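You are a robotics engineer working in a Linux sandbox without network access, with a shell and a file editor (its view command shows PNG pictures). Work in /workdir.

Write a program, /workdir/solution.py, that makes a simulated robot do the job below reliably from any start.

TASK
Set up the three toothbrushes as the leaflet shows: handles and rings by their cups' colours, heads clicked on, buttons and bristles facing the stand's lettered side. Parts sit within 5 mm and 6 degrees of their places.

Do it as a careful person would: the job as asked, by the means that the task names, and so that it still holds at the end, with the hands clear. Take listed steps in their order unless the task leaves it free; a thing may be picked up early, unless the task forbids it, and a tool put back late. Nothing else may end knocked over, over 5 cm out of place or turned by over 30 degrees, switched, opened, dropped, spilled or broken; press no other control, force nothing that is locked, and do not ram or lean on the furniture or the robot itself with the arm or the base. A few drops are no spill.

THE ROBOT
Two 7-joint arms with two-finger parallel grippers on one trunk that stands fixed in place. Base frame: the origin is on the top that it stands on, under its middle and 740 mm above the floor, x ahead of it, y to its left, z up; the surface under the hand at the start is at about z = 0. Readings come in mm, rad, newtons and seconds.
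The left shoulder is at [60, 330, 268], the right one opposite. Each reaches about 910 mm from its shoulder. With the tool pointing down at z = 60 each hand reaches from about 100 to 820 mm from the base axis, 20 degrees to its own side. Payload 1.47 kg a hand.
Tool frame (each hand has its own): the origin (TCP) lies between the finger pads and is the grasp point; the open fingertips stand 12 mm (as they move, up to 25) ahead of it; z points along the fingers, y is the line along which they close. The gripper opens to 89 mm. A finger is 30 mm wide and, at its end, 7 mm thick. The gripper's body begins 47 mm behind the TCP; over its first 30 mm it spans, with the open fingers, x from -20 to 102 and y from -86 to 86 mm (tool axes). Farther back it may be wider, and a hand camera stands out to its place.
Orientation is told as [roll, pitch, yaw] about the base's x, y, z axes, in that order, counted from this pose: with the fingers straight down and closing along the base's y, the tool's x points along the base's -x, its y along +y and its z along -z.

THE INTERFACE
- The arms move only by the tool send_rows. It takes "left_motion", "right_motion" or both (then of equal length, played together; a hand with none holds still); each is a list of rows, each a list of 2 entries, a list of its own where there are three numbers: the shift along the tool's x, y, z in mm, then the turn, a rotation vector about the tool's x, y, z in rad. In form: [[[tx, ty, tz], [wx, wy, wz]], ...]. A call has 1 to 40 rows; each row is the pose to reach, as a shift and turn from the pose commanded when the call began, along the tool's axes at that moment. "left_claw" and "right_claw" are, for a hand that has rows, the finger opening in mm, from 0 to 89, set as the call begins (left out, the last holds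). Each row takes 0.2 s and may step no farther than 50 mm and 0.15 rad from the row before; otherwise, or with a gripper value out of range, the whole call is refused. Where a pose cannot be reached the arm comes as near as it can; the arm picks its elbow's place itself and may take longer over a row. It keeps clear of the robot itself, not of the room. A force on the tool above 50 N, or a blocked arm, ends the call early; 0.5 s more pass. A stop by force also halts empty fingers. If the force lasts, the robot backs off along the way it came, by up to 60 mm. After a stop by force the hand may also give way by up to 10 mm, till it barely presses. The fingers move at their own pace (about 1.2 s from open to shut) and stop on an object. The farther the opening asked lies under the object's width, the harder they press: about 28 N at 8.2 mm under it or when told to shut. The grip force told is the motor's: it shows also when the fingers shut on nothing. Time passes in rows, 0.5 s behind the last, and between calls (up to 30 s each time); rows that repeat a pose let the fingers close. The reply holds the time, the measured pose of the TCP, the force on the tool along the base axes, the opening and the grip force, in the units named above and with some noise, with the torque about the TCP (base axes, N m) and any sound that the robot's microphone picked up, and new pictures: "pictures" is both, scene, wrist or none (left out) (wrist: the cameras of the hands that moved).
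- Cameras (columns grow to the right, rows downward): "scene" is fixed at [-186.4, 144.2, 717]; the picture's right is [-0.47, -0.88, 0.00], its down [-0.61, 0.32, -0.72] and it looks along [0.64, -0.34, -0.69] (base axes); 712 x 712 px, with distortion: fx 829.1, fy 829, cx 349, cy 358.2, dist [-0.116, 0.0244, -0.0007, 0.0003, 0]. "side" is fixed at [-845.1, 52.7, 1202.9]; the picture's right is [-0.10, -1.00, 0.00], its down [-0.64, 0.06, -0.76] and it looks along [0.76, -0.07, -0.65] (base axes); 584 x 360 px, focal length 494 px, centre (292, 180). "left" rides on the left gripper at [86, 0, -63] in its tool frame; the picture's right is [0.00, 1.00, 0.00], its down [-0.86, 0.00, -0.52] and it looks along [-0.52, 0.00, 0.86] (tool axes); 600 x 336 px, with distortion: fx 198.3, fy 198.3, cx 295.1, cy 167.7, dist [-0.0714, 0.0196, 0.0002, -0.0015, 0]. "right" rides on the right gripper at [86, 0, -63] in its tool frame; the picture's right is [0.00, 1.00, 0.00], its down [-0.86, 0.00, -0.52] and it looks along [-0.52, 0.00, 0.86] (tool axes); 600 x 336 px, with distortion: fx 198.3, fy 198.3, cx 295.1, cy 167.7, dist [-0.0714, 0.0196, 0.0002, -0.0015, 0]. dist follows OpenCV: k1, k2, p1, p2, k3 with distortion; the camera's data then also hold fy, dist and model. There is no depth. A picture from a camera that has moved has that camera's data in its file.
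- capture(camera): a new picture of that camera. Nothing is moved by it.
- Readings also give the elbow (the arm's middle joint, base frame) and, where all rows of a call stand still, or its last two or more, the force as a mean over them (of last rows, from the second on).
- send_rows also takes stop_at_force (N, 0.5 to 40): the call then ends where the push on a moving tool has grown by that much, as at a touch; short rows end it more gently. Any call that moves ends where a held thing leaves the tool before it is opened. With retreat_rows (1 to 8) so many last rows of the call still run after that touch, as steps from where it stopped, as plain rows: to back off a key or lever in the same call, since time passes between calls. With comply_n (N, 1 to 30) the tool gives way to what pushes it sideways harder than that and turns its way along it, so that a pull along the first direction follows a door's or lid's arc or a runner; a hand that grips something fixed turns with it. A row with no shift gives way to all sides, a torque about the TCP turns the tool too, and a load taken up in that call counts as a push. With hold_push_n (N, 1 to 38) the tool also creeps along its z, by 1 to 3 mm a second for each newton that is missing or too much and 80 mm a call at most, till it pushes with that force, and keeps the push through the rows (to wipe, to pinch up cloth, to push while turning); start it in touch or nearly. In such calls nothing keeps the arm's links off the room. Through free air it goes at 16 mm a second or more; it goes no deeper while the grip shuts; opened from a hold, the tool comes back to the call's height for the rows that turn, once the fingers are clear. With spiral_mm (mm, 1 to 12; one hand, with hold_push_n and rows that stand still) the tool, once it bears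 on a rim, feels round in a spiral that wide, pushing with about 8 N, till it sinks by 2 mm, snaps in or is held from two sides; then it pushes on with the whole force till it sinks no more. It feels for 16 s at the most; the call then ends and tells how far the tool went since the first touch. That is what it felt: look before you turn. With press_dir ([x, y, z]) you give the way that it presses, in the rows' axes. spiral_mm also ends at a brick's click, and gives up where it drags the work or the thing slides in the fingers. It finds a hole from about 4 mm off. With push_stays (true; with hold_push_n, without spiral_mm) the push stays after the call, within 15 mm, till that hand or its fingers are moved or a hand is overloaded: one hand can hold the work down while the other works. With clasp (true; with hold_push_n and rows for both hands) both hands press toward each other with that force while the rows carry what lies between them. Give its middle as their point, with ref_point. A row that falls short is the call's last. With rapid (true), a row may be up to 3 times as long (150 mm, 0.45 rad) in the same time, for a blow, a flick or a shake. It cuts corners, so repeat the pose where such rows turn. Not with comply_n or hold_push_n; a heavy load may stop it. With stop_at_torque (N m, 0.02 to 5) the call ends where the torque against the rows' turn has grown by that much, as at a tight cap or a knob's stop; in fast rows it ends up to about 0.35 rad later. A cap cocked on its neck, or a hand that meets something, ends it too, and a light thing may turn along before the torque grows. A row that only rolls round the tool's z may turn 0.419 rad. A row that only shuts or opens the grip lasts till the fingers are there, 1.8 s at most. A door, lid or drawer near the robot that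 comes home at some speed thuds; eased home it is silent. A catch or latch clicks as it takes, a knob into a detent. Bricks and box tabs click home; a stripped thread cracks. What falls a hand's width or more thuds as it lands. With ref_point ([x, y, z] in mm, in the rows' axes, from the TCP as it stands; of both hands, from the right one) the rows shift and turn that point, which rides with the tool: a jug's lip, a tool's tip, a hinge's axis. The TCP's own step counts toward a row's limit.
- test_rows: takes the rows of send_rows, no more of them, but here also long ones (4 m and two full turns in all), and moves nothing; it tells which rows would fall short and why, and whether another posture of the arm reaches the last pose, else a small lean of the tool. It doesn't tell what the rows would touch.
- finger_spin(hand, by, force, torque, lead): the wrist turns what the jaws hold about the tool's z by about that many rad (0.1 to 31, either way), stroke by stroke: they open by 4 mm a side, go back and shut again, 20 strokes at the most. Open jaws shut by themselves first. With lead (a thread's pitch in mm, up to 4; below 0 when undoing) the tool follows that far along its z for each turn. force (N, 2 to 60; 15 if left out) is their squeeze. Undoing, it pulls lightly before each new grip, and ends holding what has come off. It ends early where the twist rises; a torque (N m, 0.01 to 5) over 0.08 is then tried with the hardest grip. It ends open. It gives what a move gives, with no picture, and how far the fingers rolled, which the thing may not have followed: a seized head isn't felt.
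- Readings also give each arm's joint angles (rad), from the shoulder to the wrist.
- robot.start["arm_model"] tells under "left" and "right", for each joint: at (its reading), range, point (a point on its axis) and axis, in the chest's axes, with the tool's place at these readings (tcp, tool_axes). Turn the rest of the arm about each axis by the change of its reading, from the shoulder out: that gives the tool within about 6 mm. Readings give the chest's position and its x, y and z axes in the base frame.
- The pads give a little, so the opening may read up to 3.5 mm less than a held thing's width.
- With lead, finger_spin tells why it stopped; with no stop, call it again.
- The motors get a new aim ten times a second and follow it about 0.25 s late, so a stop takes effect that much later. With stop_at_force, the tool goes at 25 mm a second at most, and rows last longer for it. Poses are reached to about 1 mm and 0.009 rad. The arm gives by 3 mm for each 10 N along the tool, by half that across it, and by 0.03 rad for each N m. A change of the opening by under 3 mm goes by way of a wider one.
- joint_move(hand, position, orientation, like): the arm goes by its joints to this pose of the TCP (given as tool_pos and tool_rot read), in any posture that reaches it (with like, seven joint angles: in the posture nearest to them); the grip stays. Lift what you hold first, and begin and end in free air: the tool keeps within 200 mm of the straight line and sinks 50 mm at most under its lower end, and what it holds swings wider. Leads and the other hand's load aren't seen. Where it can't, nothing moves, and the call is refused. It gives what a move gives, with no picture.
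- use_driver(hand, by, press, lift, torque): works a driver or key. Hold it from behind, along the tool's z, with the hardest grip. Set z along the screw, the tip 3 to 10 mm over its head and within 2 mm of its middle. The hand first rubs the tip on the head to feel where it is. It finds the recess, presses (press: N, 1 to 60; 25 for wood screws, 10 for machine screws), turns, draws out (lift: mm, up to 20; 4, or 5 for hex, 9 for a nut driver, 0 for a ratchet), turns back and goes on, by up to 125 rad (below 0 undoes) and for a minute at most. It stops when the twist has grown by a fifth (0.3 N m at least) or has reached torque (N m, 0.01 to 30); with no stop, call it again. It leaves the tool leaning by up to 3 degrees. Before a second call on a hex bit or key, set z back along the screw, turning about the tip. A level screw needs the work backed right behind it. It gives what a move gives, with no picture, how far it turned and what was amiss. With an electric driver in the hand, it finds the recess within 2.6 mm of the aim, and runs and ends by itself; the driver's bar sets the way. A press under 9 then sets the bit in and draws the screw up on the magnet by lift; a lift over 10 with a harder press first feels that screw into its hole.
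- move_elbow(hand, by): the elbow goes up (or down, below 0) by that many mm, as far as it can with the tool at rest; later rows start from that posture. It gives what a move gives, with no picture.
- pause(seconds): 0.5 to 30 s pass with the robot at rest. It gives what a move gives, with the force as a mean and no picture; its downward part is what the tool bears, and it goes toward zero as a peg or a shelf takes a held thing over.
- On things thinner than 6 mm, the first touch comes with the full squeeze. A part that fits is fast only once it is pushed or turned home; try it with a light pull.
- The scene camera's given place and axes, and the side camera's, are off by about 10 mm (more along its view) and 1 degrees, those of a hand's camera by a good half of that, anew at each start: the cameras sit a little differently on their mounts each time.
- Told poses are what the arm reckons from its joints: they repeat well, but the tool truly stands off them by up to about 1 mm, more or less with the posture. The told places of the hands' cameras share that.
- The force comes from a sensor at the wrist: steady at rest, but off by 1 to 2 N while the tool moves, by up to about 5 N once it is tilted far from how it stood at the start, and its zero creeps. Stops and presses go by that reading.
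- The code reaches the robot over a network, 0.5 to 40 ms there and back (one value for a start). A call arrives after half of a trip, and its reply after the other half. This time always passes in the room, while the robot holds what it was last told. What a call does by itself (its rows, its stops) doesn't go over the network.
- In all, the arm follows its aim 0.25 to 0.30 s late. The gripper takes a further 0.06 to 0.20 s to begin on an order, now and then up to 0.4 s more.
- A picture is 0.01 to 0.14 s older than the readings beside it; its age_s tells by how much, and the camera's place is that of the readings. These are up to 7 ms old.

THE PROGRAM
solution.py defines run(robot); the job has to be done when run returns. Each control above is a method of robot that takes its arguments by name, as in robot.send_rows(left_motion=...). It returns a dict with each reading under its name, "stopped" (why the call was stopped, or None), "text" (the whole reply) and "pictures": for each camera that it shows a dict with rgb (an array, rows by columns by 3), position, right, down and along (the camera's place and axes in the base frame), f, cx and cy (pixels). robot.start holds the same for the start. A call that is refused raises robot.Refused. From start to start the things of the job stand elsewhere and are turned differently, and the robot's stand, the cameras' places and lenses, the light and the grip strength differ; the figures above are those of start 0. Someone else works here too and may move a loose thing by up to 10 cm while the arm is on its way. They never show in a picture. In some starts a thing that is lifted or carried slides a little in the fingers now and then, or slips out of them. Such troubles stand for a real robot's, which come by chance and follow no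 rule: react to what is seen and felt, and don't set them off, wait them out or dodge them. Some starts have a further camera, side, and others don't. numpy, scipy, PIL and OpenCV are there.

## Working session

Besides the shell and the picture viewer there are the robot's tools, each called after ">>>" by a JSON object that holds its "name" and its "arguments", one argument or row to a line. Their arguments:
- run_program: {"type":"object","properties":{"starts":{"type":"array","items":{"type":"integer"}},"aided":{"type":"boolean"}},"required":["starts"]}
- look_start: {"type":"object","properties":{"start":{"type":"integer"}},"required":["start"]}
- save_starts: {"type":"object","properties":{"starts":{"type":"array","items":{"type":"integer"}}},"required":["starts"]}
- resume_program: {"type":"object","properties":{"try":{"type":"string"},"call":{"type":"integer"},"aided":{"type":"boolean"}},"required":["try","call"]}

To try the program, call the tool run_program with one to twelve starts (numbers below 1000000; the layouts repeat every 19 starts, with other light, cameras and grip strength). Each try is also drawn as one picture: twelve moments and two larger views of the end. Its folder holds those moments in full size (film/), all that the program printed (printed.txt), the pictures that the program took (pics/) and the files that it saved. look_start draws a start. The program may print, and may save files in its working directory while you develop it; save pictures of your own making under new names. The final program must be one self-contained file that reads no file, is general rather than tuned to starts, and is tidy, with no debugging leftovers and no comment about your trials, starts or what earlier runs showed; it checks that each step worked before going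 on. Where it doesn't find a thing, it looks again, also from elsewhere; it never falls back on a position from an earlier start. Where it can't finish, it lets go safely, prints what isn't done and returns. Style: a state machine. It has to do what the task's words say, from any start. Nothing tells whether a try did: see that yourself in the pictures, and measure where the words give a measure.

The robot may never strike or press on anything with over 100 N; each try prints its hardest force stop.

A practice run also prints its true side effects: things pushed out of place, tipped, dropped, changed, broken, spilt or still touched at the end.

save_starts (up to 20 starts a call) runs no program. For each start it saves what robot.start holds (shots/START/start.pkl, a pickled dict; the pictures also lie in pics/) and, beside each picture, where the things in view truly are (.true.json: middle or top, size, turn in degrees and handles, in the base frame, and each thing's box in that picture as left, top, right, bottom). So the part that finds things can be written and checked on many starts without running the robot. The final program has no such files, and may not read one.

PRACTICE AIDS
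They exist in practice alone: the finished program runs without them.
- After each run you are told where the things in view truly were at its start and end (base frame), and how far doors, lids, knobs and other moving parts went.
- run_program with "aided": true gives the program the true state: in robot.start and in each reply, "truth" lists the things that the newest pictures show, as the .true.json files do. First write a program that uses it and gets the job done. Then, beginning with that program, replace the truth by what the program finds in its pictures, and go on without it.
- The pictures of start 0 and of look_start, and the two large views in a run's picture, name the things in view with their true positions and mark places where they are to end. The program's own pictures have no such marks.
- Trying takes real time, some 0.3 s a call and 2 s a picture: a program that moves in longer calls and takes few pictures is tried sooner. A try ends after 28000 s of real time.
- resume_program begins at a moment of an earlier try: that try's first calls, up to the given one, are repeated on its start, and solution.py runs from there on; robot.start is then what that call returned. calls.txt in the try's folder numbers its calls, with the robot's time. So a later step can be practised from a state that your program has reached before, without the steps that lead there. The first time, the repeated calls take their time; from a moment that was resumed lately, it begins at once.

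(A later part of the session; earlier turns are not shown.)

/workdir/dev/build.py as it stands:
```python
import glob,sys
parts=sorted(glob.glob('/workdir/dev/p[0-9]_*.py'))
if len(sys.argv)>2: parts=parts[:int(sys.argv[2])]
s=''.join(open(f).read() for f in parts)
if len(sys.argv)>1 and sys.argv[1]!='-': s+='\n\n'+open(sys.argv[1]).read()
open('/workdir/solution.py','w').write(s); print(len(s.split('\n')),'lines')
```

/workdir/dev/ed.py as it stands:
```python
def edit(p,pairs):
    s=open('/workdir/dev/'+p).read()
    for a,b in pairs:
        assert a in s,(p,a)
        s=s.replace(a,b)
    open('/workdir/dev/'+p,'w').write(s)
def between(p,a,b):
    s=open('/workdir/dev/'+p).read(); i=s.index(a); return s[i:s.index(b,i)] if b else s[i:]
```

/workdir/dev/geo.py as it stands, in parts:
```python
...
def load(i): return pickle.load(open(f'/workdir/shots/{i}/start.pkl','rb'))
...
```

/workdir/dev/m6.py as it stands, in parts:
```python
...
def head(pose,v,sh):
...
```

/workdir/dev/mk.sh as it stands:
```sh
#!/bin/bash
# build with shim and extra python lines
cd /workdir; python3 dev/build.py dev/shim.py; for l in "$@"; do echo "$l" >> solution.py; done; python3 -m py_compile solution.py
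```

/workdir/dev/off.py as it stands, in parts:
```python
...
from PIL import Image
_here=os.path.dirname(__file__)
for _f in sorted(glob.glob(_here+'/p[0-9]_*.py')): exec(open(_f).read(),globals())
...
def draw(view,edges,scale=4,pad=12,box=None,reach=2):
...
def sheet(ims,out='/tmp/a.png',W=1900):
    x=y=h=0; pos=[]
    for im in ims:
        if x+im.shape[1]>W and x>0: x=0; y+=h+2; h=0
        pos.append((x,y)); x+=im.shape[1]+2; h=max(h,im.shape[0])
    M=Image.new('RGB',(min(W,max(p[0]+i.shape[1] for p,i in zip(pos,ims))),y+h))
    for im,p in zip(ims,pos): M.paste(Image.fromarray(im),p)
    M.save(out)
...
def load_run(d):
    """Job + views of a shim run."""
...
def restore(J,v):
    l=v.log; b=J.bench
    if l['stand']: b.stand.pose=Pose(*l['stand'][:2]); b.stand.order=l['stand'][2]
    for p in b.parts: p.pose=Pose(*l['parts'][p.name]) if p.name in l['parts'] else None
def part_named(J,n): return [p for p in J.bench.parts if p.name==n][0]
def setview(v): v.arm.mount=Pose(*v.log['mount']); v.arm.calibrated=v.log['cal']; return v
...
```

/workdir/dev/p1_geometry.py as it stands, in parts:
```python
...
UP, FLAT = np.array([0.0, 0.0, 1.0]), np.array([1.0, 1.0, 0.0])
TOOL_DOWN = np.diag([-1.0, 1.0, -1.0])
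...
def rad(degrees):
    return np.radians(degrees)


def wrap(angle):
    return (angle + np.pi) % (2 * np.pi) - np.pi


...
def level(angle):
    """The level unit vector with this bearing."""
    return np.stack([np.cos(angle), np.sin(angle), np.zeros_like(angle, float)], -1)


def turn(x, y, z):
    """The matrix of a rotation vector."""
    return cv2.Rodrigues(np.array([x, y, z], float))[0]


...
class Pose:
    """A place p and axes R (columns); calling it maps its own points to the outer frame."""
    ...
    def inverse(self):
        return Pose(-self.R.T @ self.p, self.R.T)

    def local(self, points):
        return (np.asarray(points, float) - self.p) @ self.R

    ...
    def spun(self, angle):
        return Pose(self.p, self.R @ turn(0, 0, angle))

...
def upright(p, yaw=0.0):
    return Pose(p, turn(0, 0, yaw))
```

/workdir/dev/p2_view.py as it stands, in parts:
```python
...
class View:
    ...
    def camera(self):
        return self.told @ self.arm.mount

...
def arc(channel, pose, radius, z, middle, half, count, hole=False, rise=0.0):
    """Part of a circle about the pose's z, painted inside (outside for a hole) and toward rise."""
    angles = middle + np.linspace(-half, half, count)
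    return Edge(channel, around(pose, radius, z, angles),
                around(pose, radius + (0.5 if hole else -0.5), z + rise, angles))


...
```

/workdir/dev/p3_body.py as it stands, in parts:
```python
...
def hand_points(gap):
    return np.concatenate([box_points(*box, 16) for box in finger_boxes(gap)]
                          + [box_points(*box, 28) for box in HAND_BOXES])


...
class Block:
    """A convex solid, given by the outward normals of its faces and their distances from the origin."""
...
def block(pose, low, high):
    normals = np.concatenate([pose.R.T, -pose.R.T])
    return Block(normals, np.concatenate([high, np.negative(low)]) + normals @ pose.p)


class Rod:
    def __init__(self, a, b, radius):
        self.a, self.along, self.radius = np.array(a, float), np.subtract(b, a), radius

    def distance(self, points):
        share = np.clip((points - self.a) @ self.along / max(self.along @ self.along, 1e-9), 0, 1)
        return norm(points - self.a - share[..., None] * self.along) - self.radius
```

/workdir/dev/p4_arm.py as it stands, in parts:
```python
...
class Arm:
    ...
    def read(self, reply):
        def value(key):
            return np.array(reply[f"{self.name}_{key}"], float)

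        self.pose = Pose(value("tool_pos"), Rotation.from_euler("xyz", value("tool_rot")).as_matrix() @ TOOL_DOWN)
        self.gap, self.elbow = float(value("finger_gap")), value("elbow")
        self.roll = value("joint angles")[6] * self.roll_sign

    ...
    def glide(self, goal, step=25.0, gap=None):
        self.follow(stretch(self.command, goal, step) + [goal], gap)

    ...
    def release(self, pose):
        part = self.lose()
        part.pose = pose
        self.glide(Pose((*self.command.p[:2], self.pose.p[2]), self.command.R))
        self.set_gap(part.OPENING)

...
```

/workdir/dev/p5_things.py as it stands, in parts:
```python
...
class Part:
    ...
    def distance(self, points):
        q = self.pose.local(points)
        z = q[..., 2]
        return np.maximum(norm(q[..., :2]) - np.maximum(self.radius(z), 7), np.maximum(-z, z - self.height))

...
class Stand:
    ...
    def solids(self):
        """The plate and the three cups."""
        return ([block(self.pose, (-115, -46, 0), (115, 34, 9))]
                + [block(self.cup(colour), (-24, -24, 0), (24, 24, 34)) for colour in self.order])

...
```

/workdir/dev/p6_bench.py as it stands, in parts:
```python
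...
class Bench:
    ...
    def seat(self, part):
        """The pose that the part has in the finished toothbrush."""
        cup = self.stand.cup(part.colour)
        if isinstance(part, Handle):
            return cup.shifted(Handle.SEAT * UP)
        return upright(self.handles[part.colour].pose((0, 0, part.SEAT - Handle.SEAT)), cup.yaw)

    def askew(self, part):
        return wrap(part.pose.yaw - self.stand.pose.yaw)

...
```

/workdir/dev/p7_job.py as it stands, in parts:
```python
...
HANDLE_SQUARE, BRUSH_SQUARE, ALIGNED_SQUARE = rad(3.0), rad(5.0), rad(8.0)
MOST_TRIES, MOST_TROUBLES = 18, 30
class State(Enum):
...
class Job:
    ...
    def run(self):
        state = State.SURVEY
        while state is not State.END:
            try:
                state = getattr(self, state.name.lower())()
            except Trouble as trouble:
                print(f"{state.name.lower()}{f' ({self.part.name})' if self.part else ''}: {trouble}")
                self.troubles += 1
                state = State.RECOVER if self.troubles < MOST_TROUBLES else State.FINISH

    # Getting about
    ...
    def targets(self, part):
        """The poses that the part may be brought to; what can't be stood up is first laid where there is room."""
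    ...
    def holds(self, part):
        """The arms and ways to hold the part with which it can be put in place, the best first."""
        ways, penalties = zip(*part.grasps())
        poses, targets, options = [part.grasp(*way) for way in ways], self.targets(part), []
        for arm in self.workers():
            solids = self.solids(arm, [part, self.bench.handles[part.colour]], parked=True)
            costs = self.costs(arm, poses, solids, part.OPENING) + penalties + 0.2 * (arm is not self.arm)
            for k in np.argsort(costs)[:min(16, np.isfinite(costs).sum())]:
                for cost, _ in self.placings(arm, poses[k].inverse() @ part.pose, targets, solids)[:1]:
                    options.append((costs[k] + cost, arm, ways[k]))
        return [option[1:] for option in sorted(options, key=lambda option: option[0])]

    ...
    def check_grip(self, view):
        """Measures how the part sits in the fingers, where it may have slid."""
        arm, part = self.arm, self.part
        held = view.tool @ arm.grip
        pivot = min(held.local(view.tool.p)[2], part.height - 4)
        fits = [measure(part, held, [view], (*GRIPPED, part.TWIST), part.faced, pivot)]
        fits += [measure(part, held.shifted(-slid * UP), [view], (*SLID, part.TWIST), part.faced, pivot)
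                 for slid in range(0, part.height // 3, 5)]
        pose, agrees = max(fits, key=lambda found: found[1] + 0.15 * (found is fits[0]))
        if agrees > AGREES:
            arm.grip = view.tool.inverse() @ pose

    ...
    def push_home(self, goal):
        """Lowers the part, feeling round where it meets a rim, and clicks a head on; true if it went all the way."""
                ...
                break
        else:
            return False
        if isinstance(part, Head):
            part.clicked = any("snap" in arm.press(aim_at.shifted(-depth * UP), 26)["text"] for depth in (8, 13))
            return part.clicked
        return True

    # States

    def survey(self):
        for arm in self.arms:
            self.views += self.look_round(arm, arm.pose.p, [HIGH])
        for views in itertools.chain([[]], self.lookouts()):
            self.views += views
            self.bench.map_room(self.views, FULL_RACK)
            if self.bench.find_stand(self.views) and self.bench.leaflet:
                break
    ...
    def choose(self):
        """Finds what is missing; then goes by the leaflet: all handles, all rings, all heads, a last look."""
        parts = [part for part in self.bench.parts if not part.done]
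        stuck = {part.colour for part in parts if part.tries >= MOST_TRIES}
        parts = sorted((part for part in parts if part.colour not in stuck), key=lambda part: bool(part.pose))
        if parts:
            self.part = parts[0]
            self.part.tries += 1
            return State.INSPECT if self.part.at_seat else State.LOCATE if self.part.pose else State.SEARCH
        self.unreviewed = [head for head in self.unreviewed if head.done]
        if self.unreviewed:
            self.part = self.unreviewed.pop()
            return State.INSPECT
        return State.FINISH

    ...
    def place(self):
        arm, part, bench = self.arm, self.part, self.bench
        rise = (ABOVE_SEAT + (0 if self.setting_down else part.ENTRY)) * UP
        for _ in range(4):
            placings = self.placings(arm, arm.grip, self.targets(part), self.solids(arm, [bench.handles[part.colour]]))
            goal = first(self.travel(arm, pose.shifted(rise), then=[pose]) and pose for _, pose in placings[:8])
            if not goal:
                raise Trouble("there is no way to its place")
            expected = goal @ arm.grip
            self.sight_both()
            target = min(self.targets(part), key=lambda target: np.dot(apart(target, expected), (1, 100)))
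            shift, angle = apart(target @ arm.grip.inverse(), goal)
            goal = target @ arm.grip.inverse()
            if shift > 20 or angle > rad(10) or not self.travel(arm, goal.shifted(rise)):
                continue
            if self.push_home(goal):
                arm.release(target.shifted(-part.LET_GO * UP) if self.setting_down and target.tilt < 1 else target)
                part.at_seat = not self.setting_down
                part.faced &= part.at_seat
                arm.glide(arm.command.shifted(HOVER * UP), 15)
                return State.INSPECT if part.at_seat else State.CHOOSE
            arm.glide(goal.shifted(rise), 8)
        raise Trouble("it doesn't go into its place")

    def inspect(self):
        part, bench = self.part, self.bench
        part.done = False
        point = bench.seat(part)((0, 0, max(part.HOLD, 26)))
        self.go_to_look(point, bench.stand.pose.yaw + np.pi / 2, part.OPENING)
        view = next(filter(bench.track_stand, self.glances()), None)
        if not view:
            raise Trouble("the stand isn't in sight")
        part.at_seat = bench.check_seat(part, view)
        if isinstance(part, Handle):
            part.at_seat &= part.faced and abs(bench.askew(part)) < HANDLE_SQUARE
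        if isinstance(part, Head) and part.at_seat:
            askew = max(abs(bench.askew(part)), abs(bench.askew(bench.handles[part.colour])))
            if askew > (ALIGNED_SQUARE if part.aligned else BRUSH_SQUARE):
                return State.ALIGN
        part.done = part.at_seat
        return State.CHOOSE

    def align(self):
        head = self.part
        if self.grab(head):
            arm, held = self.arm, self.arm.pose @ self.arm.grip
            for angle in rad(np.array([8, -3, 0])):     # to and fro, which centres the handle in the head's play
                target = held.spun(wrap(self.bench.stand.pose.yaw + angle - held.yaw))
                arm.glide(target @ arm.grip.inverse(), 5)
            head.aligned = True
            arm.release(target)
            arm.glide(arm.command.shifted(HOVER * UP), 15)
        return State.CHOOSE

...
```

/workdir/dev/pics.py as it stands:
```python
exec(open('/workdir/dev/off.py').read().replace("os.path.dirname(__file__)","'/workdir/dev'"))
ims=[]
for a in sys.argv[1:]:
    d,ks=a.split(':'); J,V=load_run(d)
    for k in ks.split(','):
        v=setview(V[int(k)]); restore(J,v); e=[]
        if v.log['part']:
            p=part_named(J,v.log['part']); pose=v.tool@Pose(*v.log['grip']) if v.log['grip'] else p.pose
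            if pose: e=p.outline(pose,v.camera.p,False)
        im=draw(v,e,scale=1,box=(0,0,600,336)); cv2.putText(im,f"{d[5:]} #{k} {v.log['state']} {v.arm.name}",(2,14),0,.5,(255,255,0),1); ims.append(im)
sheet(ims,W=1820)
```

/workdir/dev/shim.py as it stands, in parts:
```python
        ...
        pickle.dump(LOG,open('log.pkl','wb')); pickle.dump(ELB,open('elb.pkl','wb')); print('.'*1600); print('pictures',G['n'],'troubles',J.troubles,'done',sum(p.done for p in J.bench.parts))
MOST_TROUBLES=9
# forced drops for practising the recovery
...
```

```bash
cd /workdir && python3 - <<'E'
exec(open('/workdir/dev/off.py').read().replace("os.path.dirname(__file__)","'/workdir/dev'"))
E=pickle.load(open('runs/022_start7/elb.pkl','rb'))
for e in E:
    if 575<e[5]<607:
        R=Rotation.from_euler('xyz',e[2]).as_matrix()@TOOL_DOWN
        print(e[0],e[5],np.array(e[1]),'axis',R[:,2],'cam x',R[:,0],'elb',np.array(e[3]),np.array(e[4]))
E
python3 dev/pics.py runs/022_start7:52,53,54; ls runs/022_start7 runs/022_start7/film
```

```text
right 576.5 [ 301.3 -271.8  185.9] axis [-0.42  0.3  -0.86] cam x [ 0.7  -0.5  -0.51] elb [  10.  -389.1  554.9] [ 0.52 -0.4  -0.52  2.52  0.14  1.4   0.65]
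right 578.7 [ 198.9 -175.9  185.7] axis [-0.82 -0.01 -0.57] cam x [ 0.57  0.01 -0.82] elb [  88.  -329.   564.1] [ 0.8  -0.1  -0.38  2.42  0.32  1.72  0.33]
right 579.7 [ 172.9 -146.2  185.1] axis [-0.86 -0.15 -0.48] cam x [ 0.48  0.08 -0.87] elb [ 108.2 -296.   560. ] [ 0.88  0.02 -0.29  2.35  0.37  1.79  0.28]
right 584.5 [ 176.3 -143.6   82.4] axis [-0.86 -0.15 -0.49] cam x [ 0.49  0.09 -0.87] elb [ 155.1 -240.   535. ] [ 0.86  0.28 -0.26  2.38  0.42  1.53  0.14]
right 585.2 [ 176.1 -143.7   82.4] axis [-0.86 -0.15 -0.49] cam x [ 0.49  0.09 -0.87] elb [ 155. -240.  536.] [ 0.86  0.28 -0.26  2.38  0.42  1.52  0.14]
right 587.0 [ 175.9 -143.5   82.7] axis [-0.86 -0.15 -0.49] cam x [ 0.49  0.08 -0.87] elb [ 155.  -240.2  535.2] [ 0.86  0.28 -0.26  2.38  0.42  1.53  0.14]
right 587.7 [ 175.9 -144.3   82.5] axis [-0.86 -0.15 -0.49] cam x [ 0.49  0.08 -0.87] elb [ 155.  -240.2  535.2] [ 0.86  0.28 -0.26  2.38  0.42  1.53  0.14]
right 590.1 [ 184.9 -137.8   75.3] axis [-0.84 -0.14 -0.52] cam x [ 0.51  0.11 -0.86] elb [ 158.  -237.   533.1] [ 0.85  0.3  -0.25  2.37  0.42  1.5   0.12]
right 594.7 [ 172.6 -146.2   80.8] axis [-0.86 -0.15 -0.48] cam x [ 0.48  0.08 -0.88] elb [ 156.1 -239.9  535. ] [ 0.85  0.28 -0.25  2.39  0.42  1.52  0.14]
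right 595.5 [ 173.1 -146.2   81.1] axis [-0.86 -0.15 -0.48] cam x [ 0.48  0.08 -0.88] elb [ 156.1 -239.9  535. ] [ 0.85  0.29 -0.25  2.39  0.42  1.53  0.14]
right 596.3 [ 173.  -146.3   81.1] axis [-0.86 -0.15 -0.48] cam x [ 0.48  0.08 -0.88] elb [ 156.1 -239.9  535. ] [ 0.85  0.28 -0.25  2.39  0.42  1.53  0.14]
right 598.0 [ 173.  -146.3   81.1] axis [-0.86 -0.15 -0.48] cam x [ 0.48  0.08 -0.88] elb [ 156.1 -239.9  535. ] [ 0.85  0.28 -0.25  2.39  0.42  1.53  0.14]
right 598.8 [ 173.  -146.3   81.1] axis [-0.86 -0.15 -0.48] cam x [ 0.48  0.08 -0.88] elb [ 156.1 -239.9  535. ] [ 0.85  0.28 -0.25  2.39  0.42  1.53  0.14]
right 601.6 [ 173.5 -146.2   66.7] axis [-0.86 -0.15 -0.48] cam x [ 0.48  0.08 -0.88] elb [ 164.  -231.   528.9] [ 0.85  0.33 -0.24  2.39  0.43  1.49  0.12]
right 602.6 [ 173.5 -146.2   66.7] axis [-0.86 -0.15 -0.48] cam x [ 0.48  0.08 -0.88] elb [ 164.  -231.   528.9] [ 0.85  0.33 -0.24  2.39  0.43  1.49  0.12]
right 604.4 [ 173.5 -146.2   66.6] axis [-0.86 -0.15 -0.48] cam x [ 0.47  0.08 -0.88] elb [ 165.1 -230.   527.9] [ 0.85  0.33 -0.24  2.38  0.43  1.5   0.12]
right 606.2 [ 172.8 -146.3  131.7] axis [-0.86 -0.15 -0.48] cam x [ 0.47  0.08 -0.88] elb [ 132.2 -268.9  549.9] [ 0.84  0.15 -0.25  2.38  0.38  1.65  0.21]
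runs/022_start7:
calls.txt
elb.pkl
film
film.png
log.pkl
pics
printed.txt
solution.py

runs/022_start7/film:
00_0s.png
01_36s.png
02_60s.png
03_112s.png
04_144s.png
05_204s.png
06_254s.png
07_350s.png
08_437s.png
09_598s.png
10_703s.png
11_794s.png
```

View /tmp/a.png

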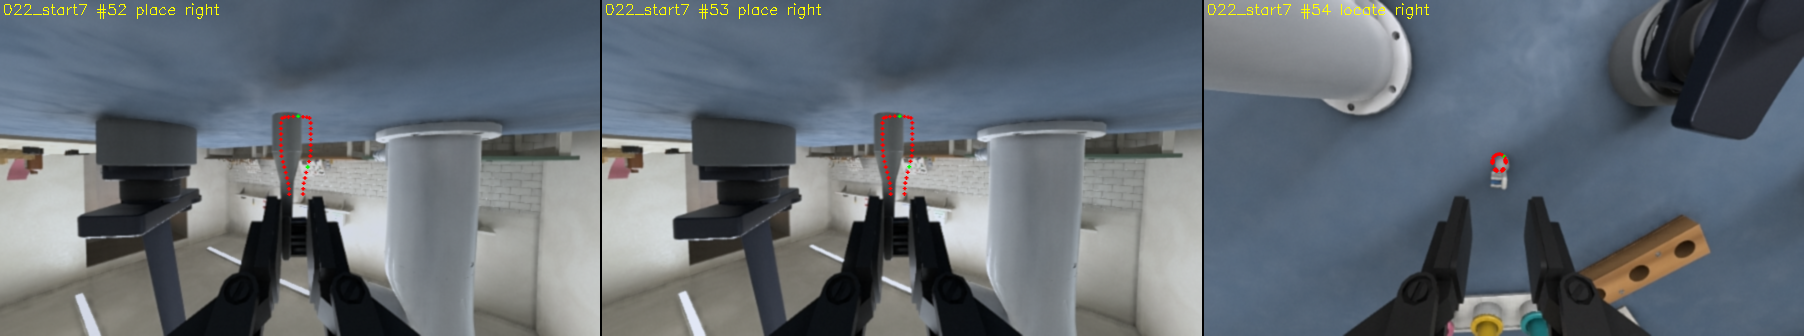

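```bash
cd /workdir && python3 - <<'E'
exec(open('/workdir/dev/off.py').read().replace("os.path.dirname(__file__)","'/workdir/dev'"))
J,V=load_run('runs/022_start7')
v=V[52]; restore(J,v)
print({p.name:p.pose.p for p in J.bench.parts if p.pose})
E=pickle.load(open('runs/022_start7/elb.pkl','rb'))
for e in E:
    if 587<e[5]<603:
        R=Rotation.from_euler('xyz',e[2]).as_matrix()@TOOL_DOWN
        P=Pose(e[1],R); pts=P(hand_points(14))
        print(e[5],{p.name[:10]:round(float(p.distance(pts).min())) for p in J.bench.handles.values()},'floor',pts[:,2].min().round(1))
E
cat dev/p1_geometry.py | sed -n 1,101p
```

```text
{'yellow handle': array([ 402.08, -121.35,    7.99]), 'pink handle': array([ 419.97, -195.27,    8.07]), 'teal handle': array([383.83, -47.48,   7.95]), 'yellow ring': array([ 401.8 , -121.51,  145.99]), 'pink ring': array([ 419.36, -195.31,  146.05]), 'teal ring': array([384.58, -46.2 , 145.95]), 'head for the pink handle': array([ 594.78, -248.11,   12.03]), 'head for the teal handle': array([ 637.84, -291.55,   12.  ])}
587.7 {'yellow han': 1, 'pink handl': 39, 'teal handl': 9} floor 16.6
590.1 {'yellow han': -1, 'pink handl': 41, 'teal handl': 6} floor 11.8
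594.7 {'yellow han': 3, 'pink handl': 37, 'teal handl': 9} floor 13.9
595.5 {'yellow han': 3, 'pink handl': 37, 'teal handl': 9} floor 14.2
596.3 {'yellow han': 3, 'pink handl': 37, 'teal handl': 9} floor 14.2
598.0 {'yellow han': 3, 'pink handl': 37, 'teal handl': 9} floor 14.2
598.8 {'yellow han': 3, 'pink handl': 37, 'teal handl': 9} floor 14.2
601.6 {'yellow han': -2, 'pink handl': 34, 'teal handl': 5} floor -0.2
602.6 {'yellow han': -2, 'pink handl': 34, 'teal handl': 5} floor -0.2
import itertools
from enum import Enum, auto

import cv2
import numpy as np
from scipy.spatial.transform import Rotation

UP, FLAT = np.array([0.0, 0.0, 1.0]), np.array([1.0, 1.0, 0.0])
TOOL_DOWN = np.diag([-1.0, 1.0, -1.0])
COLOURS = ("yellow", "pink", "teal")


# ----------------------------------------------------------------------------
# Geometry (mm and rad, base frame unless said otherwise)
# ----------------------------------------------------------------------------

def rad(degrees):
    return np.radians(degrees)


def wrap(angle):
    return (angle + np.pi) % (2 * np.pi) - np.pi


def norm(v):
    return np.sqrt(np.einsum("...i,...i", v, v))


def unit(v):
    return v / np.maximum(norm(v), 1e-9)[..., None]


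def bearing(v):
    return np.arctan2(v[..., 1], v[..., 0])


def level(angle):
    """The level unit vector with this bearing."""
    return np.stack([np.cos(angle), np.sin(angle), np.zeros_like(angle, float)], -1)


def turn(x, y, z):
    """The matrix of a rotation vector."""
    return cv2.Rodrigues(np.array([x, y, z], float))[0]


def aim(heading, lean=0.0):
    """Tool axes with the camera looking along heading and the fingers tipped that way by lean."""
    return turn(0, 0, heading) @ turn(0, -lean, 0) @ TOOL_DOWN


def lattice(*axes):
    """Every combination of the given coordinates, one to a row."""
    return np.stack(np.meshgrid(*axes, indexing="ij"), -1).reshape(-1, len(axes)).astype(float)


class Pose:
    """A place p and axes R (columns); calling it maps its own points to the outer frame."""

    def __init__(self, p=(0, 0, 0), R=None):
        self.p = np.array(p, float)
        self.R = np.eye(3) if R is None else R

    def __call__(self, points):
        return np.asarray(points, float) @ self.R.T + self.p

    def __matmul__(self, other):
        return Pose(self(other.p), self.R @ other.R)

    def inverse(self):
        return Pose(-self.R.T @ self.p, self.R.T)

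    def local(self, points):
        return (np.asarray(points, float) - self.p) @ self.R

    def shifted(self, by):
        return Pose(self.p + by, self.R)

    def nudged(self, step, pivot=0.0):
        """Shifted and turned along its own axes, about a point on its z."""
        R = turn(*step[3:6])
        return self @ Pose(step[:3] + pivot * (UP - R[:, 2]), R)

    def spun(self, angle):
        return Pose(self.p, self.R @ turn(0, 0, angle))

    @property
    def axis(self):
        return self.R[:, 2]

    @property
    def tilt(self):
        return np.arccos(np.clip(self.R[2, 2], -1, 1))

    @property
    def yaw(self):
        return bearing(self.R[:, 0])


def upright(p, yaw=0.0):
    return Pose(p, turn(0, 0, yaw))
```

```bash
cd /workdir && python3 - <<'E'
exec(open('/workdir/dev/off.py').read().replace("os.path.dirname(__file__)","'/workdir/dev'"))
J,V=load_run('runs/022_start6')
ims=[]
for k in (39,40,41):
    v=setview(V[k]); restore(J,v); s=J.bench.stand
    E=[]
    for c in s.order:
        cup=s.cup(c)
        for r,z in ((20,8),(24.7,30)):
            E.append(arc(c,cup,r,z,0,np.pi,24))
    im=draw(v,E,scale=3,pad=25); ims.append(im)
    print(v.camera.p, s.pose.local(part_named(J,'pink ring').pose.p) if part_named(J,'pink ring').pose else None)
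sheet(ims)
E
```

```text
[213.32 -47.74 316.64] None
[ 333.47 -109.82  316.66] None
[340.37  25.93 316.51] None
```

View /tmp/a.png

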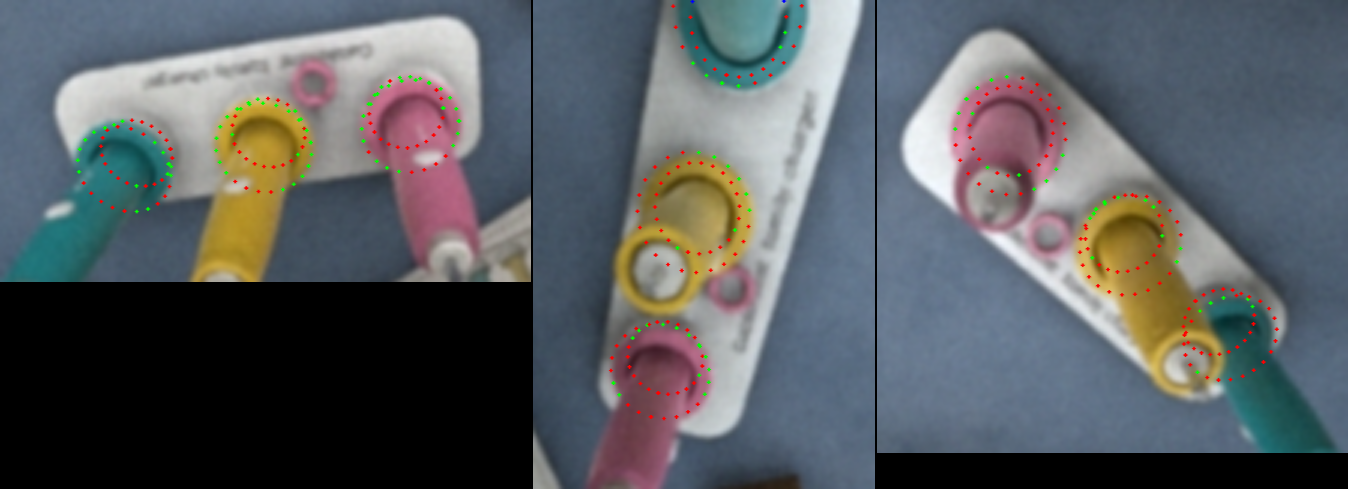

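```bash
cd /workdir && python3 - <<'E'
exec(open('/workdir/dev/ed.py').read())
edit('p7_job.py',[
("""                self.troubles += 1
                state = State.RECOVER if self.troubles < MOST_TROUBLES else State.FINISH
""","""                self.troubles += 1
                state = State.RECOVER if self.troubles < MOST_TROUBLES else State.FINISH
"""),
("solids = self.solids(arm, [part, self.bench.handles[part.colour]], parked=True)","solids = self.solids(arm, [part], parked=True)"),
("self.targets(part), self.solids(arm, [bench.handles[part.colour]]))","self.targets(part), self.solids(arm))"),
("        arm, part, bench = self.arm, self.part, self.bench\n        rise =","        arm, part = self.arm, self.part\n        rise ="),
("""            part.at_seat &= part.faced and abs(bench.askew(part)) < HANDLE_SQUARE
""","""            part.at_seat = part.at_seat and part.faced and abs(bench.askew(part)) < HANDLE_SQUARE
"""),
("""        self.unreviewed = [head for head in self.unreviewed if head.done]
""","""        self.unreviewed = [head for head in self.unreviewed if head.colour not in stuck]
"""),
("""            if self.push_home(goal):
""","""            if self.push_home(goal):
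                if part.clicked:
                    self.square_up(goal)
"""),
("""    # States
""",'''    def square_up(self, goal):
        """Turns a clicked-on head to and fro and then to goal, which centres the handle in the head's play."""
        arm = self.arm
        pivot = upright(arm.pose(arm.grip.p))
        held = Pose(arm.pose.p, goal.R)
        for angle in rad(np.array([8, -3, 0])):
            arm.glide(pivot.spun(angle) @ pivot.inverse() @ held, 5)

    # States
'''),
("""            arm, held = self.arm, self.arm.pose @ self.arm.grip
            for angle in rad(np.array([8, -3, 0])):     # to and fro, which centres the handle in the head's play
                target = held.spun(wrap(self.bench.stand.pose.yaw + angle - held.yaw))
                arm.glide(target @ arm.grip.inverse(), 5)
            head.aligned = True
            arm.release(target)
""","""            arm, seat = self.arm, self.bench.seat(head)
            self.square_up(seat @ arm.grip.inverse())
            head.aligned = True
            arm.release(seat)
"""),
])
edit('p5_things.py',[
("""                + [block(self.cup(colour), (-24, -24, 0), (24, 24, 34)) for colour in self.order])""",
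"""                + [drum(self.cup(colour), 24.5, 34) for colour in self.order])""")])
edit('p3_body.py',[
("""class Rod:""",'''def drum(pose, radius, height):
    normals = np.concatenate([level(rad(np.arange(0, 360, 30))), [UP, -UP]])
    return Block(normals, np.append(np.full(12, radius), (height, 0)) + normals @ pose.p)


class Rod:''')])
E
grep -n "square_up" -A8 dev/p7_job.py | head -40
```

```text
267:    def square_up(self, goal):
268-        """Turns a clicked-on head to and fro and then to goal, which centres the handle in the head's play."""
269-        arm = self.arm
270-        pivot = upright(arm.pose(arm.grip.p))
271-        held = Pose(arm.pose.p, goal.R)
272-        for angle in rad(np.array([8, -3, 0])):
273-            arm.glide(pivot.spun(angle) @ pivot.inverse() @ held, 5)
274-
275-    # States
--
371:                    self.square_up(goal)
372-                arm.release(target.shifted(-part.LET_GO * UP) if self.setting_down and target.tilt < 1 else target)
373-                part.at_seat = not self.setting_down
374-                part.faced &= part.at_seat
375-                arm.glide(arm.command.shifted(HOVER * UP), 15)
376-                return State.INSPECT if part.at_seat else State.CHOOSE
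377-            arm.glide(goal.shifted(rise), 8)
378-        raise Trouble("it doesn't go into its place")
379-
--
402:            self.square_up(seat @ arm.grip.inverse())
403-            head.aligned = True
404-            arm.release(seat)
405-            arm.glide(arm.command.shifted(HOVER * UP), 15)
406-        return State.CHOOSE
407-
408-    def recover(self):
409-        arm, part = self.arm, self.part
410-        arm.call("pause", seconds=3)
```

```bash
cd /workdir && python3 - <<'E'
exec(open('/workdir/dev/ed.py').read())
edit('p7_job.py',[
('''    def square_up(self, goal):
        """Turns a clicked-on head to and fro and then to goal, which centres the handle in the head's play."""
        arm = self.arm
        pivot = upright(arm.pose(arm.grip.p))
        held = Pose(arm.pose.p, goal.R)
        for angle in rad(np.array([8, -3, 0])):
            arm.glide(pivot.spun(angle) @ pivot.inverse() @ held, 5)
''','''    def square_up(self, goal):
        """Turns a clicked-on head to and fro and then like goal, which centres the handle in the head's play."""
        here = self.arm.pose.p
        for angle in rad(np.array([8, -3, 0])):
            self.arm.glide(Pose(here, turn(0, 0, angle) @ goal.R), 5)
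''')])
E
sed -i 's/^MOST_TROUBLES=9/MOST_TROUBLES=12/' dev/shim.py; bash dev/mk.sh
```

```text
1815 lines
```

>>> {"name": "run_program", "arguments": {
  "starts": [5,6,8,9,10,11,12,13,14,15,16,17],
  "aided": true
}}

```text
start 5: the program ran to its end; ended at 216 s after 105 calls; force stops 0; side effects: none; picture: runs/023_start5/film.png
truly, at the start (base frame, mm): charging stand middle [286.0, -102.0, 17.0], turned 17.0 degrees; pink toothbrush handle middle [127.0, 148.0, 88.0], turned -15.0 degrees; pink ring middle [206.0, -258.0, 4.0], turned -79.0 degrees; yellow toothbrush handle middle [177.0, 99.0, 88.0], turned -70.0 degrees; yellow ring middle [213.0, 35.0, 4.0], turned -40.0 degrees; teal toothbrush handle middle [78.0, 198.0, 88.0], turned -35.0 degrees; teal ring middle [130.0, -168.0, 4.0], turned 131.0 degrees; brush head middle [451.0, -178.0, 52.0], turned -65.0 degrees; brush head middle [494.0, -221.0, 52.0], turned -30.0 degrees; brush head middle [537.0, -263.0, 52.0], turned -10.0 degrees; leaflet middle [522.0, 35.0, 133.0], turned -38.0 degrees
truly, at the end (base frame, mm): charging stand middle [286.0, -102.0, 17.0], turned 17.0 degrees; pink toothbrush handle middle [127.0, 148.0, 88.0], turned -15.0 degrees; pink ring middle [206.0, -258.0, 4.0], turned -79.0 degrees; yellow toothbrush handle middle [177.0, 99.0, 88.0], turned -70.0 degrees; yellow ring middle [213.0, 35.0, 4.0], turned -40.0 degrees; teal toothbrush handle middle [78.0, 198.0, 88.0], turned -35.0 degrees; teal ring middle [130.0, -168.0, 4.0], turned 131.0 degrees; brush head middle [451.0, -178.0, 52.0], turned -65.0 degrees; brush head middle [494.0, -221.0, 52.0], turned -30.0 degrees; brush head middle [537.0, -263.0, 52.0], turned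 -10.0 degrees; leaflet middle [522.0, 35.0, 133.0], turned -38.0 degrees
handle
[130s/357] place yellow handle
place (yellow handle): there is no way to its place
[130s/361] recover yellow handle
[130s/369] place yellow handle
place (yellow handle): there is no way to its place
[130s/373] recover yellow handle
[130s/382] place yellow handle
place (yellow handle): there is no way to its place
[130s/386] recover yellow handle
[130s/396] place yellow handle
place (yellow handle): there is no way to its place
[130s/400] recover yellow handle
[130s/410] place yellow handle
place (yellow handle): there is no way to its place
[130s/414] recover yellow handle
[130s/424] place yellow handle
place (yellow handle): there is no way to its place
[130s/427] finish yellow handle
Not done: yellow handle, pink handle, teal handle, yellow ring, pink ring, teal ring, head for the yellow handle, head for the pink handle, head for the teal handle.
..................................................................................................................................................................................................................................................................................................................................................................................................................................................................................................................................................................................................................................................................................................................................................................................................................................................................................................................................................................................................................................................................................................................................................................................................................................................................................................................................................................................................................................................................................................................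..............................................................................................................................................
pictures 16 troubles 12 done 0

start 6: the program ran to its end; ended at 779 s after 552 calls; force stops 0; side effects: none; picture: runs/023_start6/film.png
truly, at the start (base frame, mm): charging stand middle [331.0, -74.0, 17.0], turned -74.0 degrees; pink toothbrush handle middle [163.0, 113.0, 88.0], turned -15.0 degrees; pink ring middle [234.0, -151.0, 4.0], turned -110.0 degrees; yellow toothbrush handle middle [212.0, 64.0, 88.0], turned -70.0 degrees; yellow ring middle [120.0, -207.0, 4.0], turned 0.0 degrees; teal toothbrush handle middle [113.0, 163.0, 88.0], turned -35.0 degrees; teal ring middle [243.0, -211.0, 4.0], turned 102.0 degrees; brush head middle [486.0, -213.0, 52.0], turned -65.0 degrees; brush head middle [529.0, -256.0, 52.0], turned -30.0 degrees; brush head middle [572.0, -299.0, 52.0], turned -10.0 degrees; leaflet middle [540.0, 43.0, 133.0], turned -43.0 degrees
truly, at the end (base frame, mm): charging stand middle [331.0, -74.0, 17.0], turned -74.0 degrees; pink toothbrush handle middle [315.0, 1.0, 91.0], turned -79.0 degrees; pink ring middle [315.0, 1.0, 150.0], turned 157.0 degrees; yellow toothbrush handle middle [337.0, -72.0, 91.0], turned -75.0 degrees; yellow ring middle [337.0, -72.0, 150.0], turned 113.0 degrees; teal toothbrush handle middle [358.0, -145.0, 91.0], turned -79.0 degrees; teal ring middle [358.0, -145.0, 150.0], turned -28.0 degrees; brush head middle [335.0, -73.0, 194.0], turned -73.0 degrees; brush head middle [357.0, -146.0, 194.0], turned -74.0 degrees; brush head middle [314.0, 0.0, 194.0], turned -74.0 degrees
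left askew [-6.2, 0.3] True
[770s/1201] inspect head for the pink handle
    #67 pink handle IN_CUP+ a=0.69 d=[-0.1  0.1  0. ] err [-0.4  0.8  0.1] yaw 3.2 tilt 0.4/0
    #67 head for the pin ON_SHAFT a=0.92 d=[ 0.5 -0.5  0.6] err [-0.1  1.1  0.2] yaw 0.2 tilt 0.0/0
    #67 head for the pin ON_SHAFT+ a=0.95 d=[ 0.1 -0.   0.2] err [0.2 0.8 0.5] yaw 0.5 tilt 0.4/0
    seated True left askew [-2.0, 0.3] True
[773s/1206] inspect head for the yellow handle
    #68 yellow handle IN_CUP+ a=0.73 d=[-0.  0.  0.] err [-0.5  0.8  0.2] yaw 2.0 tilt 0.1/0
    #68 head for the yel ON_SHAFT a=0.92 d=[ 0.4 -0.3  0.4] err [0.8 1.3 0.1] yaw -0.5 tilt 0.0/0
    #68 head for the yel ON_SHAFT+ a=0.96 d=[ 0.1 -0.   0.2] err [1.1 1.2 0.3] yaw 0.3 tilt 0.2/0
    seated True left askew [0.4, 0.8] True
[776s/1210] finish head for the yellow handle
The three toothbrushes are set up.
...........................................................................................................................................................................................................................................................................................................................................................................................................................................................................................................................................................................................................................................................................................................................................................................................................................................................................................................................................................................................................................................................................................................................................................................................................................................................................................................................................................................................................................................................................................................................................................................................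.....................................................................
pictures 69 troubles 0 done 9

start 8: the program ran to its end; ended at 761 s after 578 calls; force stops 0; side effects: none; picture: runs/023_start8/film.png
truly, at the start (base frame, mm): charging stand middle [345.0, 186.0, 17.0], turned -179.0 degrees; pink toothbrush handle middle [395.0, 415.0, 88.0], turned -60.0 degrees; pink ring middle [207.0, 81.0, 4.0], turned 34.0 degrees; yellow toothbrush handle middle [395.0, 345.0, 88.0], turned -115.0 degrees; yellow ring middle [235.0, 339.0, 4.0], turned 31.0 degrees; teal toothbrush handle middle [395.0, 485.0, 88.0], turned -80.0 degrees; teal ring middle [151.0, 182.0, 4.0], turned 45.0 degrees; brush head middle [393.0, -44.0, 52.0], turned -110.0 degrees; brush head middle [393.0, -105.0, 52.0], turned -75.0 degrees; brush head middle [394.0, -166.0, 52.0], turned -55.0 degrees; leaflet middle [590.0, -25.0, 133.0], turned -90.0 degrees
truly, at the end (base frame, mm): charging stand middle [345.0, 186.0, 17.0], turned -180.0 degrees; pink toothbrush handle middle [421.0, 181.0, 91.0], turned -180.0 degrees; pink ring middle [420.0, 181.0, 150.0], turned -135.0 degrees; yellow toothbrush handle middle [345.0, 180.0, 91.0], turned 178.0 degrees; yellow ring middle [345.0, 181.0, 150.0], turned 71.0 degrees; teal toothbrush handle middle [269.0, 180.0, 91.0], turned 169.0 degrees; teal ring middle [151.0, 182.0, 4.0], turned 45.0 degrees; brush head middle [393.0, -44.0, 52.0], turned -110.0 degrees; brush head middle [393.0, -105.0, 52.0], turned -75.0 degrees; brush head middle [394.0, -166.0, 52.0], turned -55.0 degrees; leaflet middle [590.0, -25.0, 133.0], turned -90.0 degrees
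ring): the right hand fell short of its aim
[707s/1064] recover teal ring
[713s/1073] locate teal ring
    #81 teal ring LYING x1 a=0.00 at [295.3 355.4  11.5] err [144.3 173.4   7.5] tilt 90.0/0
locate (teal ring): the right hand fell short of its aim
[718s/1080] recover teal ring
recover (teal ring): the right hand fell short of its aim
[724s/1090] recover teal ring
[730s/1101] locate head for the yellow handle
    #82 head for the yel STANDING a=1.00 d=[ 0.6 -0.2  0. ] err [ 1.6  0.5 -0.4] yaw -15.0 tilt 0.1/0
    #82 head for the yel STANDING+ a=0.96 d=[ 0.1 -0.   0. ] err [ 1.9  0.2 -0.3] yaw 1.0 tilt 0.3/0
[744s/1116] pick head for the yellow handle
pick (head for the yellow handle): no hand can get at it
[744s/1116] finish head for the yellow handle
Not done: teal ring, head for the yellow handle, head for the pink handle, head for the teal handle.
............................................................................................................................................................................................................................................................................................................................................................................................................................................................................................................................................................................................................................................................................................................................................................................................................................................................................................................................................................................................................................................................................................................................................................................................................................................................................................................................................................................................................................................................................................................................................................................................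....................................................................
pictures 83 troubles 12 done 5

start 9: the program ran to its end; ended at 544 s after 381 calls; force stops 0; side effects: none; picture: runs/023_start9/film.png
truly, at the start (base frame, mm): charging stand middle [363.0, -204.0, 17.0], turned -53.0 degrees; pink toothbrush handle middle [233.0, 42.0, 88.0], turned -15.0 degrees; pink ring middle [467.0, -375.0, 4.0], turned 19.0 degrees; yellow toothbrush handle middle [283.0, -7.0, 88.0], turned -70.0 degrees; yellow ring middle [182.0, -93.0, 4.0], turned -45.0 degrees; teal toothbrush handle middle [184.0, 92.0, 88.0], turned -35.0 degrees; teal ring middle [283.0, -313.0, 4.0], turned -30.0 degrees; brush head middle [557.0, -284.0, 52.0], turned -65.0 degrees; brush head middle [600.0, -327.0, 52.0], turned -30.0 degrees; brush head middle [643.0, -369.0, 52.0], turned -10.0 degrees; leaflet middle [527.0, -12.0, 133.0], turned -45.0 degrees
truly, at the end (base frame, mm): charging stand middle [363.0, -204.0, 17.0], turned -53.0 degrees; pink toothbrush handle middle [323.0, -139.0, 91.0], turned -59.0 degrees; pink ring middle [324.0, -139.0, 150.0], turned -92.0 degrees; yellow toothbrush handle middle [368.0, -199.0, 91.0], turned -56.0 degrees; yellow ring middle [368.0, -200.0, 150.0], turned -93.0 degrees; teal toothbrush handle middle [414.0, -261.0, 91.0], turned -59.0 degrees; teal ring middle [414.0, -261.0, 150.0], turned -20.0 degrees; brush head middle [367.0, -200.0, 194.0], turned -53.0 degrees; brush head middle [412.0, -262.0, 194.0], turned -53.0 degrees; brush head middle [322.0, -140.0, 194.0], turned -53.0 degrees; leaflet middle [527.0, -12.0, 133.0], turned -45.0 degrees
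e right askew [-3.9, -0.9] True
[528s/866] inspect head for the pink handle
    #48 pink handle IN_CUP+ a=0.76 d=[-0.1  0.2  0. ] err [-0.2  1.2  0.2] yaw 4.1 tilt 0.2/0
    #48 head for the pin ON_SHAFT a=0.97 d=[ 0.8 -0.3  0.7] err [0.7 1.  0.3] yaw -0.6 tilt 0.1/0
    #48 head for the pin ON_SHAFT+ a=0.95 d=[0.1 0.1 0.1] err [1.  1.2 0.4] yaw -1.3 tilt 0.2/0
    seated True left askew [-1.3, -0.7] True
[538s/878] inspect head for the yellow handle
    #49 yellow handle IN_CUP+ a=0.77 d=[0.  0.1 0. ] err [ 0.  -0.6  0.2] yaw 0.7 tilt 0.1/0
    #49 head for the yel ON_SHAFT a=0.97 d=[0.7 0.2 1.1] err [ 0.4 -0.6  0.8] yaw -0.4 tilt 0.1/0
    #49 head for the yel ON_SHAFT+ a=0.91 d=[0.1 0.1 0.2] err [ 0.6 -0.4  1. ] yaw -0.2 tilt 0.3/0
    seated True left askew [-1.9, 0.2] True
[540s/883] finish head for the yellow handle
The three toothbrushes are set up.
...........................................................................................................................................................................................................................................................................................................................................................................................................................................................................................................................................................................................................................................................................................................................................................................................................................................................................................................................................................................................................................................................................................................................................................................................................................................................................................................................................................................................................................................................................................................................................................................................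.....................................................................
pictures 50 troubles 0 done 9

start 10: the program ran to its end; ended at 599 s after 438 calls; force stops 0; side effects: none; picture: runs/023_start10/film.png
truly, at the start (base frame, mm): charging stand middle [333.0, -100.0, 17.0], turned -60.0 degrees; pink toothbrush handle middle [163.0, 113.0, 88.0], turned -15.0 degrees; pink ring middle [399.0, -298.0, 4.0], turned -14.0 degrees; yellow toothbrush handle middle [212.0, 64.0, 88.0], turned -70.0 degrees; yellow ring middle [217.0, -149.0, 4.0], turned 109.0 degrees; teal toothbrush handle middle [113.0, 163.0, 88.0], turned -35.0 degrees; teal ring middle [231.0, -289.0, 4.0], turned -174.0 degrees; brush head middle [486.0, -213.0, 52.0], turned -65.0 degrees; brush head middle [529.0, -256.0, 52.0], turned -30.0 degrees; brush head middle [572.0, -299.0, 52.0], turned -10.0 degrees; leaflet middle [475.0, 48.0, 133.0], turned -41.0 degrees
truly, at the end (base frame, mm): charging stand middle [334.0, -100.0, 17.0], turned -60.0 degrees; pink toothbrush handle middle [301.0, -31.0, 91.0], turned -63.0 degrees; pink ring middle [301.0, -30.0, 150.0], turned 49.0 degrees; yellow toothbrush handle middle [339.0, -96.0, 91.0], turned -64.0 degrees; yellow ring middle [339.0, -96.0, 150.0], turned 12.0 degrees; teal toothbrush handle middle [377.0, -162.0, 91.0], turned -62.0 degrees; teal ring middle [377.0, -162.0, 150.0], turned 103.0 degrees; brush head middle [337.0, -97.0, 194.0], turned -59.0 degrees; brush head middle [299.0, -31.0, 194.0], turned -60.0 degrees; brush head middle [376.0, -163.0, 194.0], turned -59.0 degrees
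True left askew [-2.7, 0.6] True
[589s/988] inspect head for the pink handle
    #48 pink handle IN_CUP+ a=0.72 d=[-0.  0.  0.] err [-0.9  0.8  0.1] yaw 3.1 tilt 0.3/0
    #48 head for the pin ON_SHAFT a=0.78 d=[ 0.6 -0.5  0.4] err [ 0.9 -0.2 -0.1] yaw -0.1 tilt 0.1/0
    #48 head for the pin ON_SHAFT+ a=0.88 d=[0.2 0.  0. ] err [ 1.1 -0.2 -0.1] yaw 0.4 tilt 0.1/0
    seated True left askew [0.2, 0.5] True
[592s/993] inspect head for the yellow handle
    #49 yellow handle IN_CUP+ a=0.76 d=[-0.  0.  0.] err [-0.5  0.   0.2] yaw 0.5 tilt 0.3/0
    #49 head for the yel ON_SHAFT a=0.92 d=[ 0.4 -0.2  0.2] err [ 0.8  0.4 -0.1] yaw -1.0 tilt 0.0/0
    #49 head for the yel ON_SHAFT+ a=0.90 d=[0.1 0.  0.1] err [1.  0.5 0. ] yaw 0.5 tilt 0.2/0
    seated True left askew [-3.5, 1.5] True
[595s/997] finish head for the yellow handle
The three toothbrushes are set up.
...........................................................................................................................................................................................................................................................................................................................................................................................................................................................................................................................................................................................................................................................................................................................................................................................................................................................................................................................................................................................................................................................................................................................................................................................................................................................................................................................................................................................................................................................................................................................................................................................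.....................................................................
pictures 50 troubles 0 done 9

start 11: the program ran to its end; ended at 859 s after 599 calls; force stops 0; side effects: none; picture: runs/023_start11/film.png
truly, at the start (base frame, mm): charging stand middle [398.0, -138.0, 17.0], turned -37.0 degrees; pink toothbrush handle middle [269.0, 78.0, 88.0], turned -15.0 degrees; pink ring middle [290.0, -230.0, 4.0], turned 74.0 degrees; yellow toothbrush handle middle [318.0, 28.0, 88.0], turned -70.0 degrees; yellow ring middle [241.0, -195.0, 4.0], turned -163.0 degrees; teal toothbrush handle middle [219.0, 127.0, 88.0], turned -35.0 degrees; teal ring middle [397.0, -301.0, 4.0], turned -104.0 degrees; brush head middle [592.0, -248.0, 52.0], turned -65.0 degrees; brush head middle [636.0, -291.0, 52.0], turned -30.0 degrees; brush head middle [678.0, -334.0, 52.0], turned -10.0 degrees; leaflet middle [700.0, -124.0, 133.0], turned -45.0 degrees
truly, at the end (base frame, mm): charging stand middle [398.0, -138.0, 17.0], turned -37.0 degrees; pink toothbrush handle middle [342.0, -87.0, 91.0], turned -39.0 degrees; pink ring middle [341.0, -87.0, 150.0], turned -41.0 degrees; yellow toothbrush handle middle [402.0, -133.0, 91.0], turned -37.0 degrees; yellow ring middle [403.0, -134.0, 150.0], turned 142.0 degrees; teal toothbrush handle middle [463.0, -179.0, 91.0], turned -42.0 degrees; teal ring middle [463.0, -179.0, 150.0], turned -156.0 degrees; brush head middle [401.0, -135.0, 194.0], turned -37.0 degrees; brush head middle [341.0, -88.0, 194.0], turned -37.0 degrees; brush head middle [462.0, -180.0, 194.0], turned -38.0 degrees
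ight askew [-3.9, -0.3] True
[850s/1253] inspect head for the pink handle
    #82 pink handle IN_CUP+ a=0.78 d=[ 0. -0.  0.] err [-0.5  0.1  0.2] yaw 3.4 tilt 0.1/0
    #82 head for the pin ON_SHAFT a=1.00 d=[ 0.6 -0.1  0.9] err [0.3 0.3 0.6] yaw -0.2 tilt 0.1/0
    #82 head for the pin ON_SHAFT+ a=0.99 d=[-0.  -0.2  0.5] err [0.2 0.1 1.1] yaw -2.0 tilt 0.1/0
    seated True right askew [1.6, -1.8] True
[853s/1258] inspect head for the yellow handle
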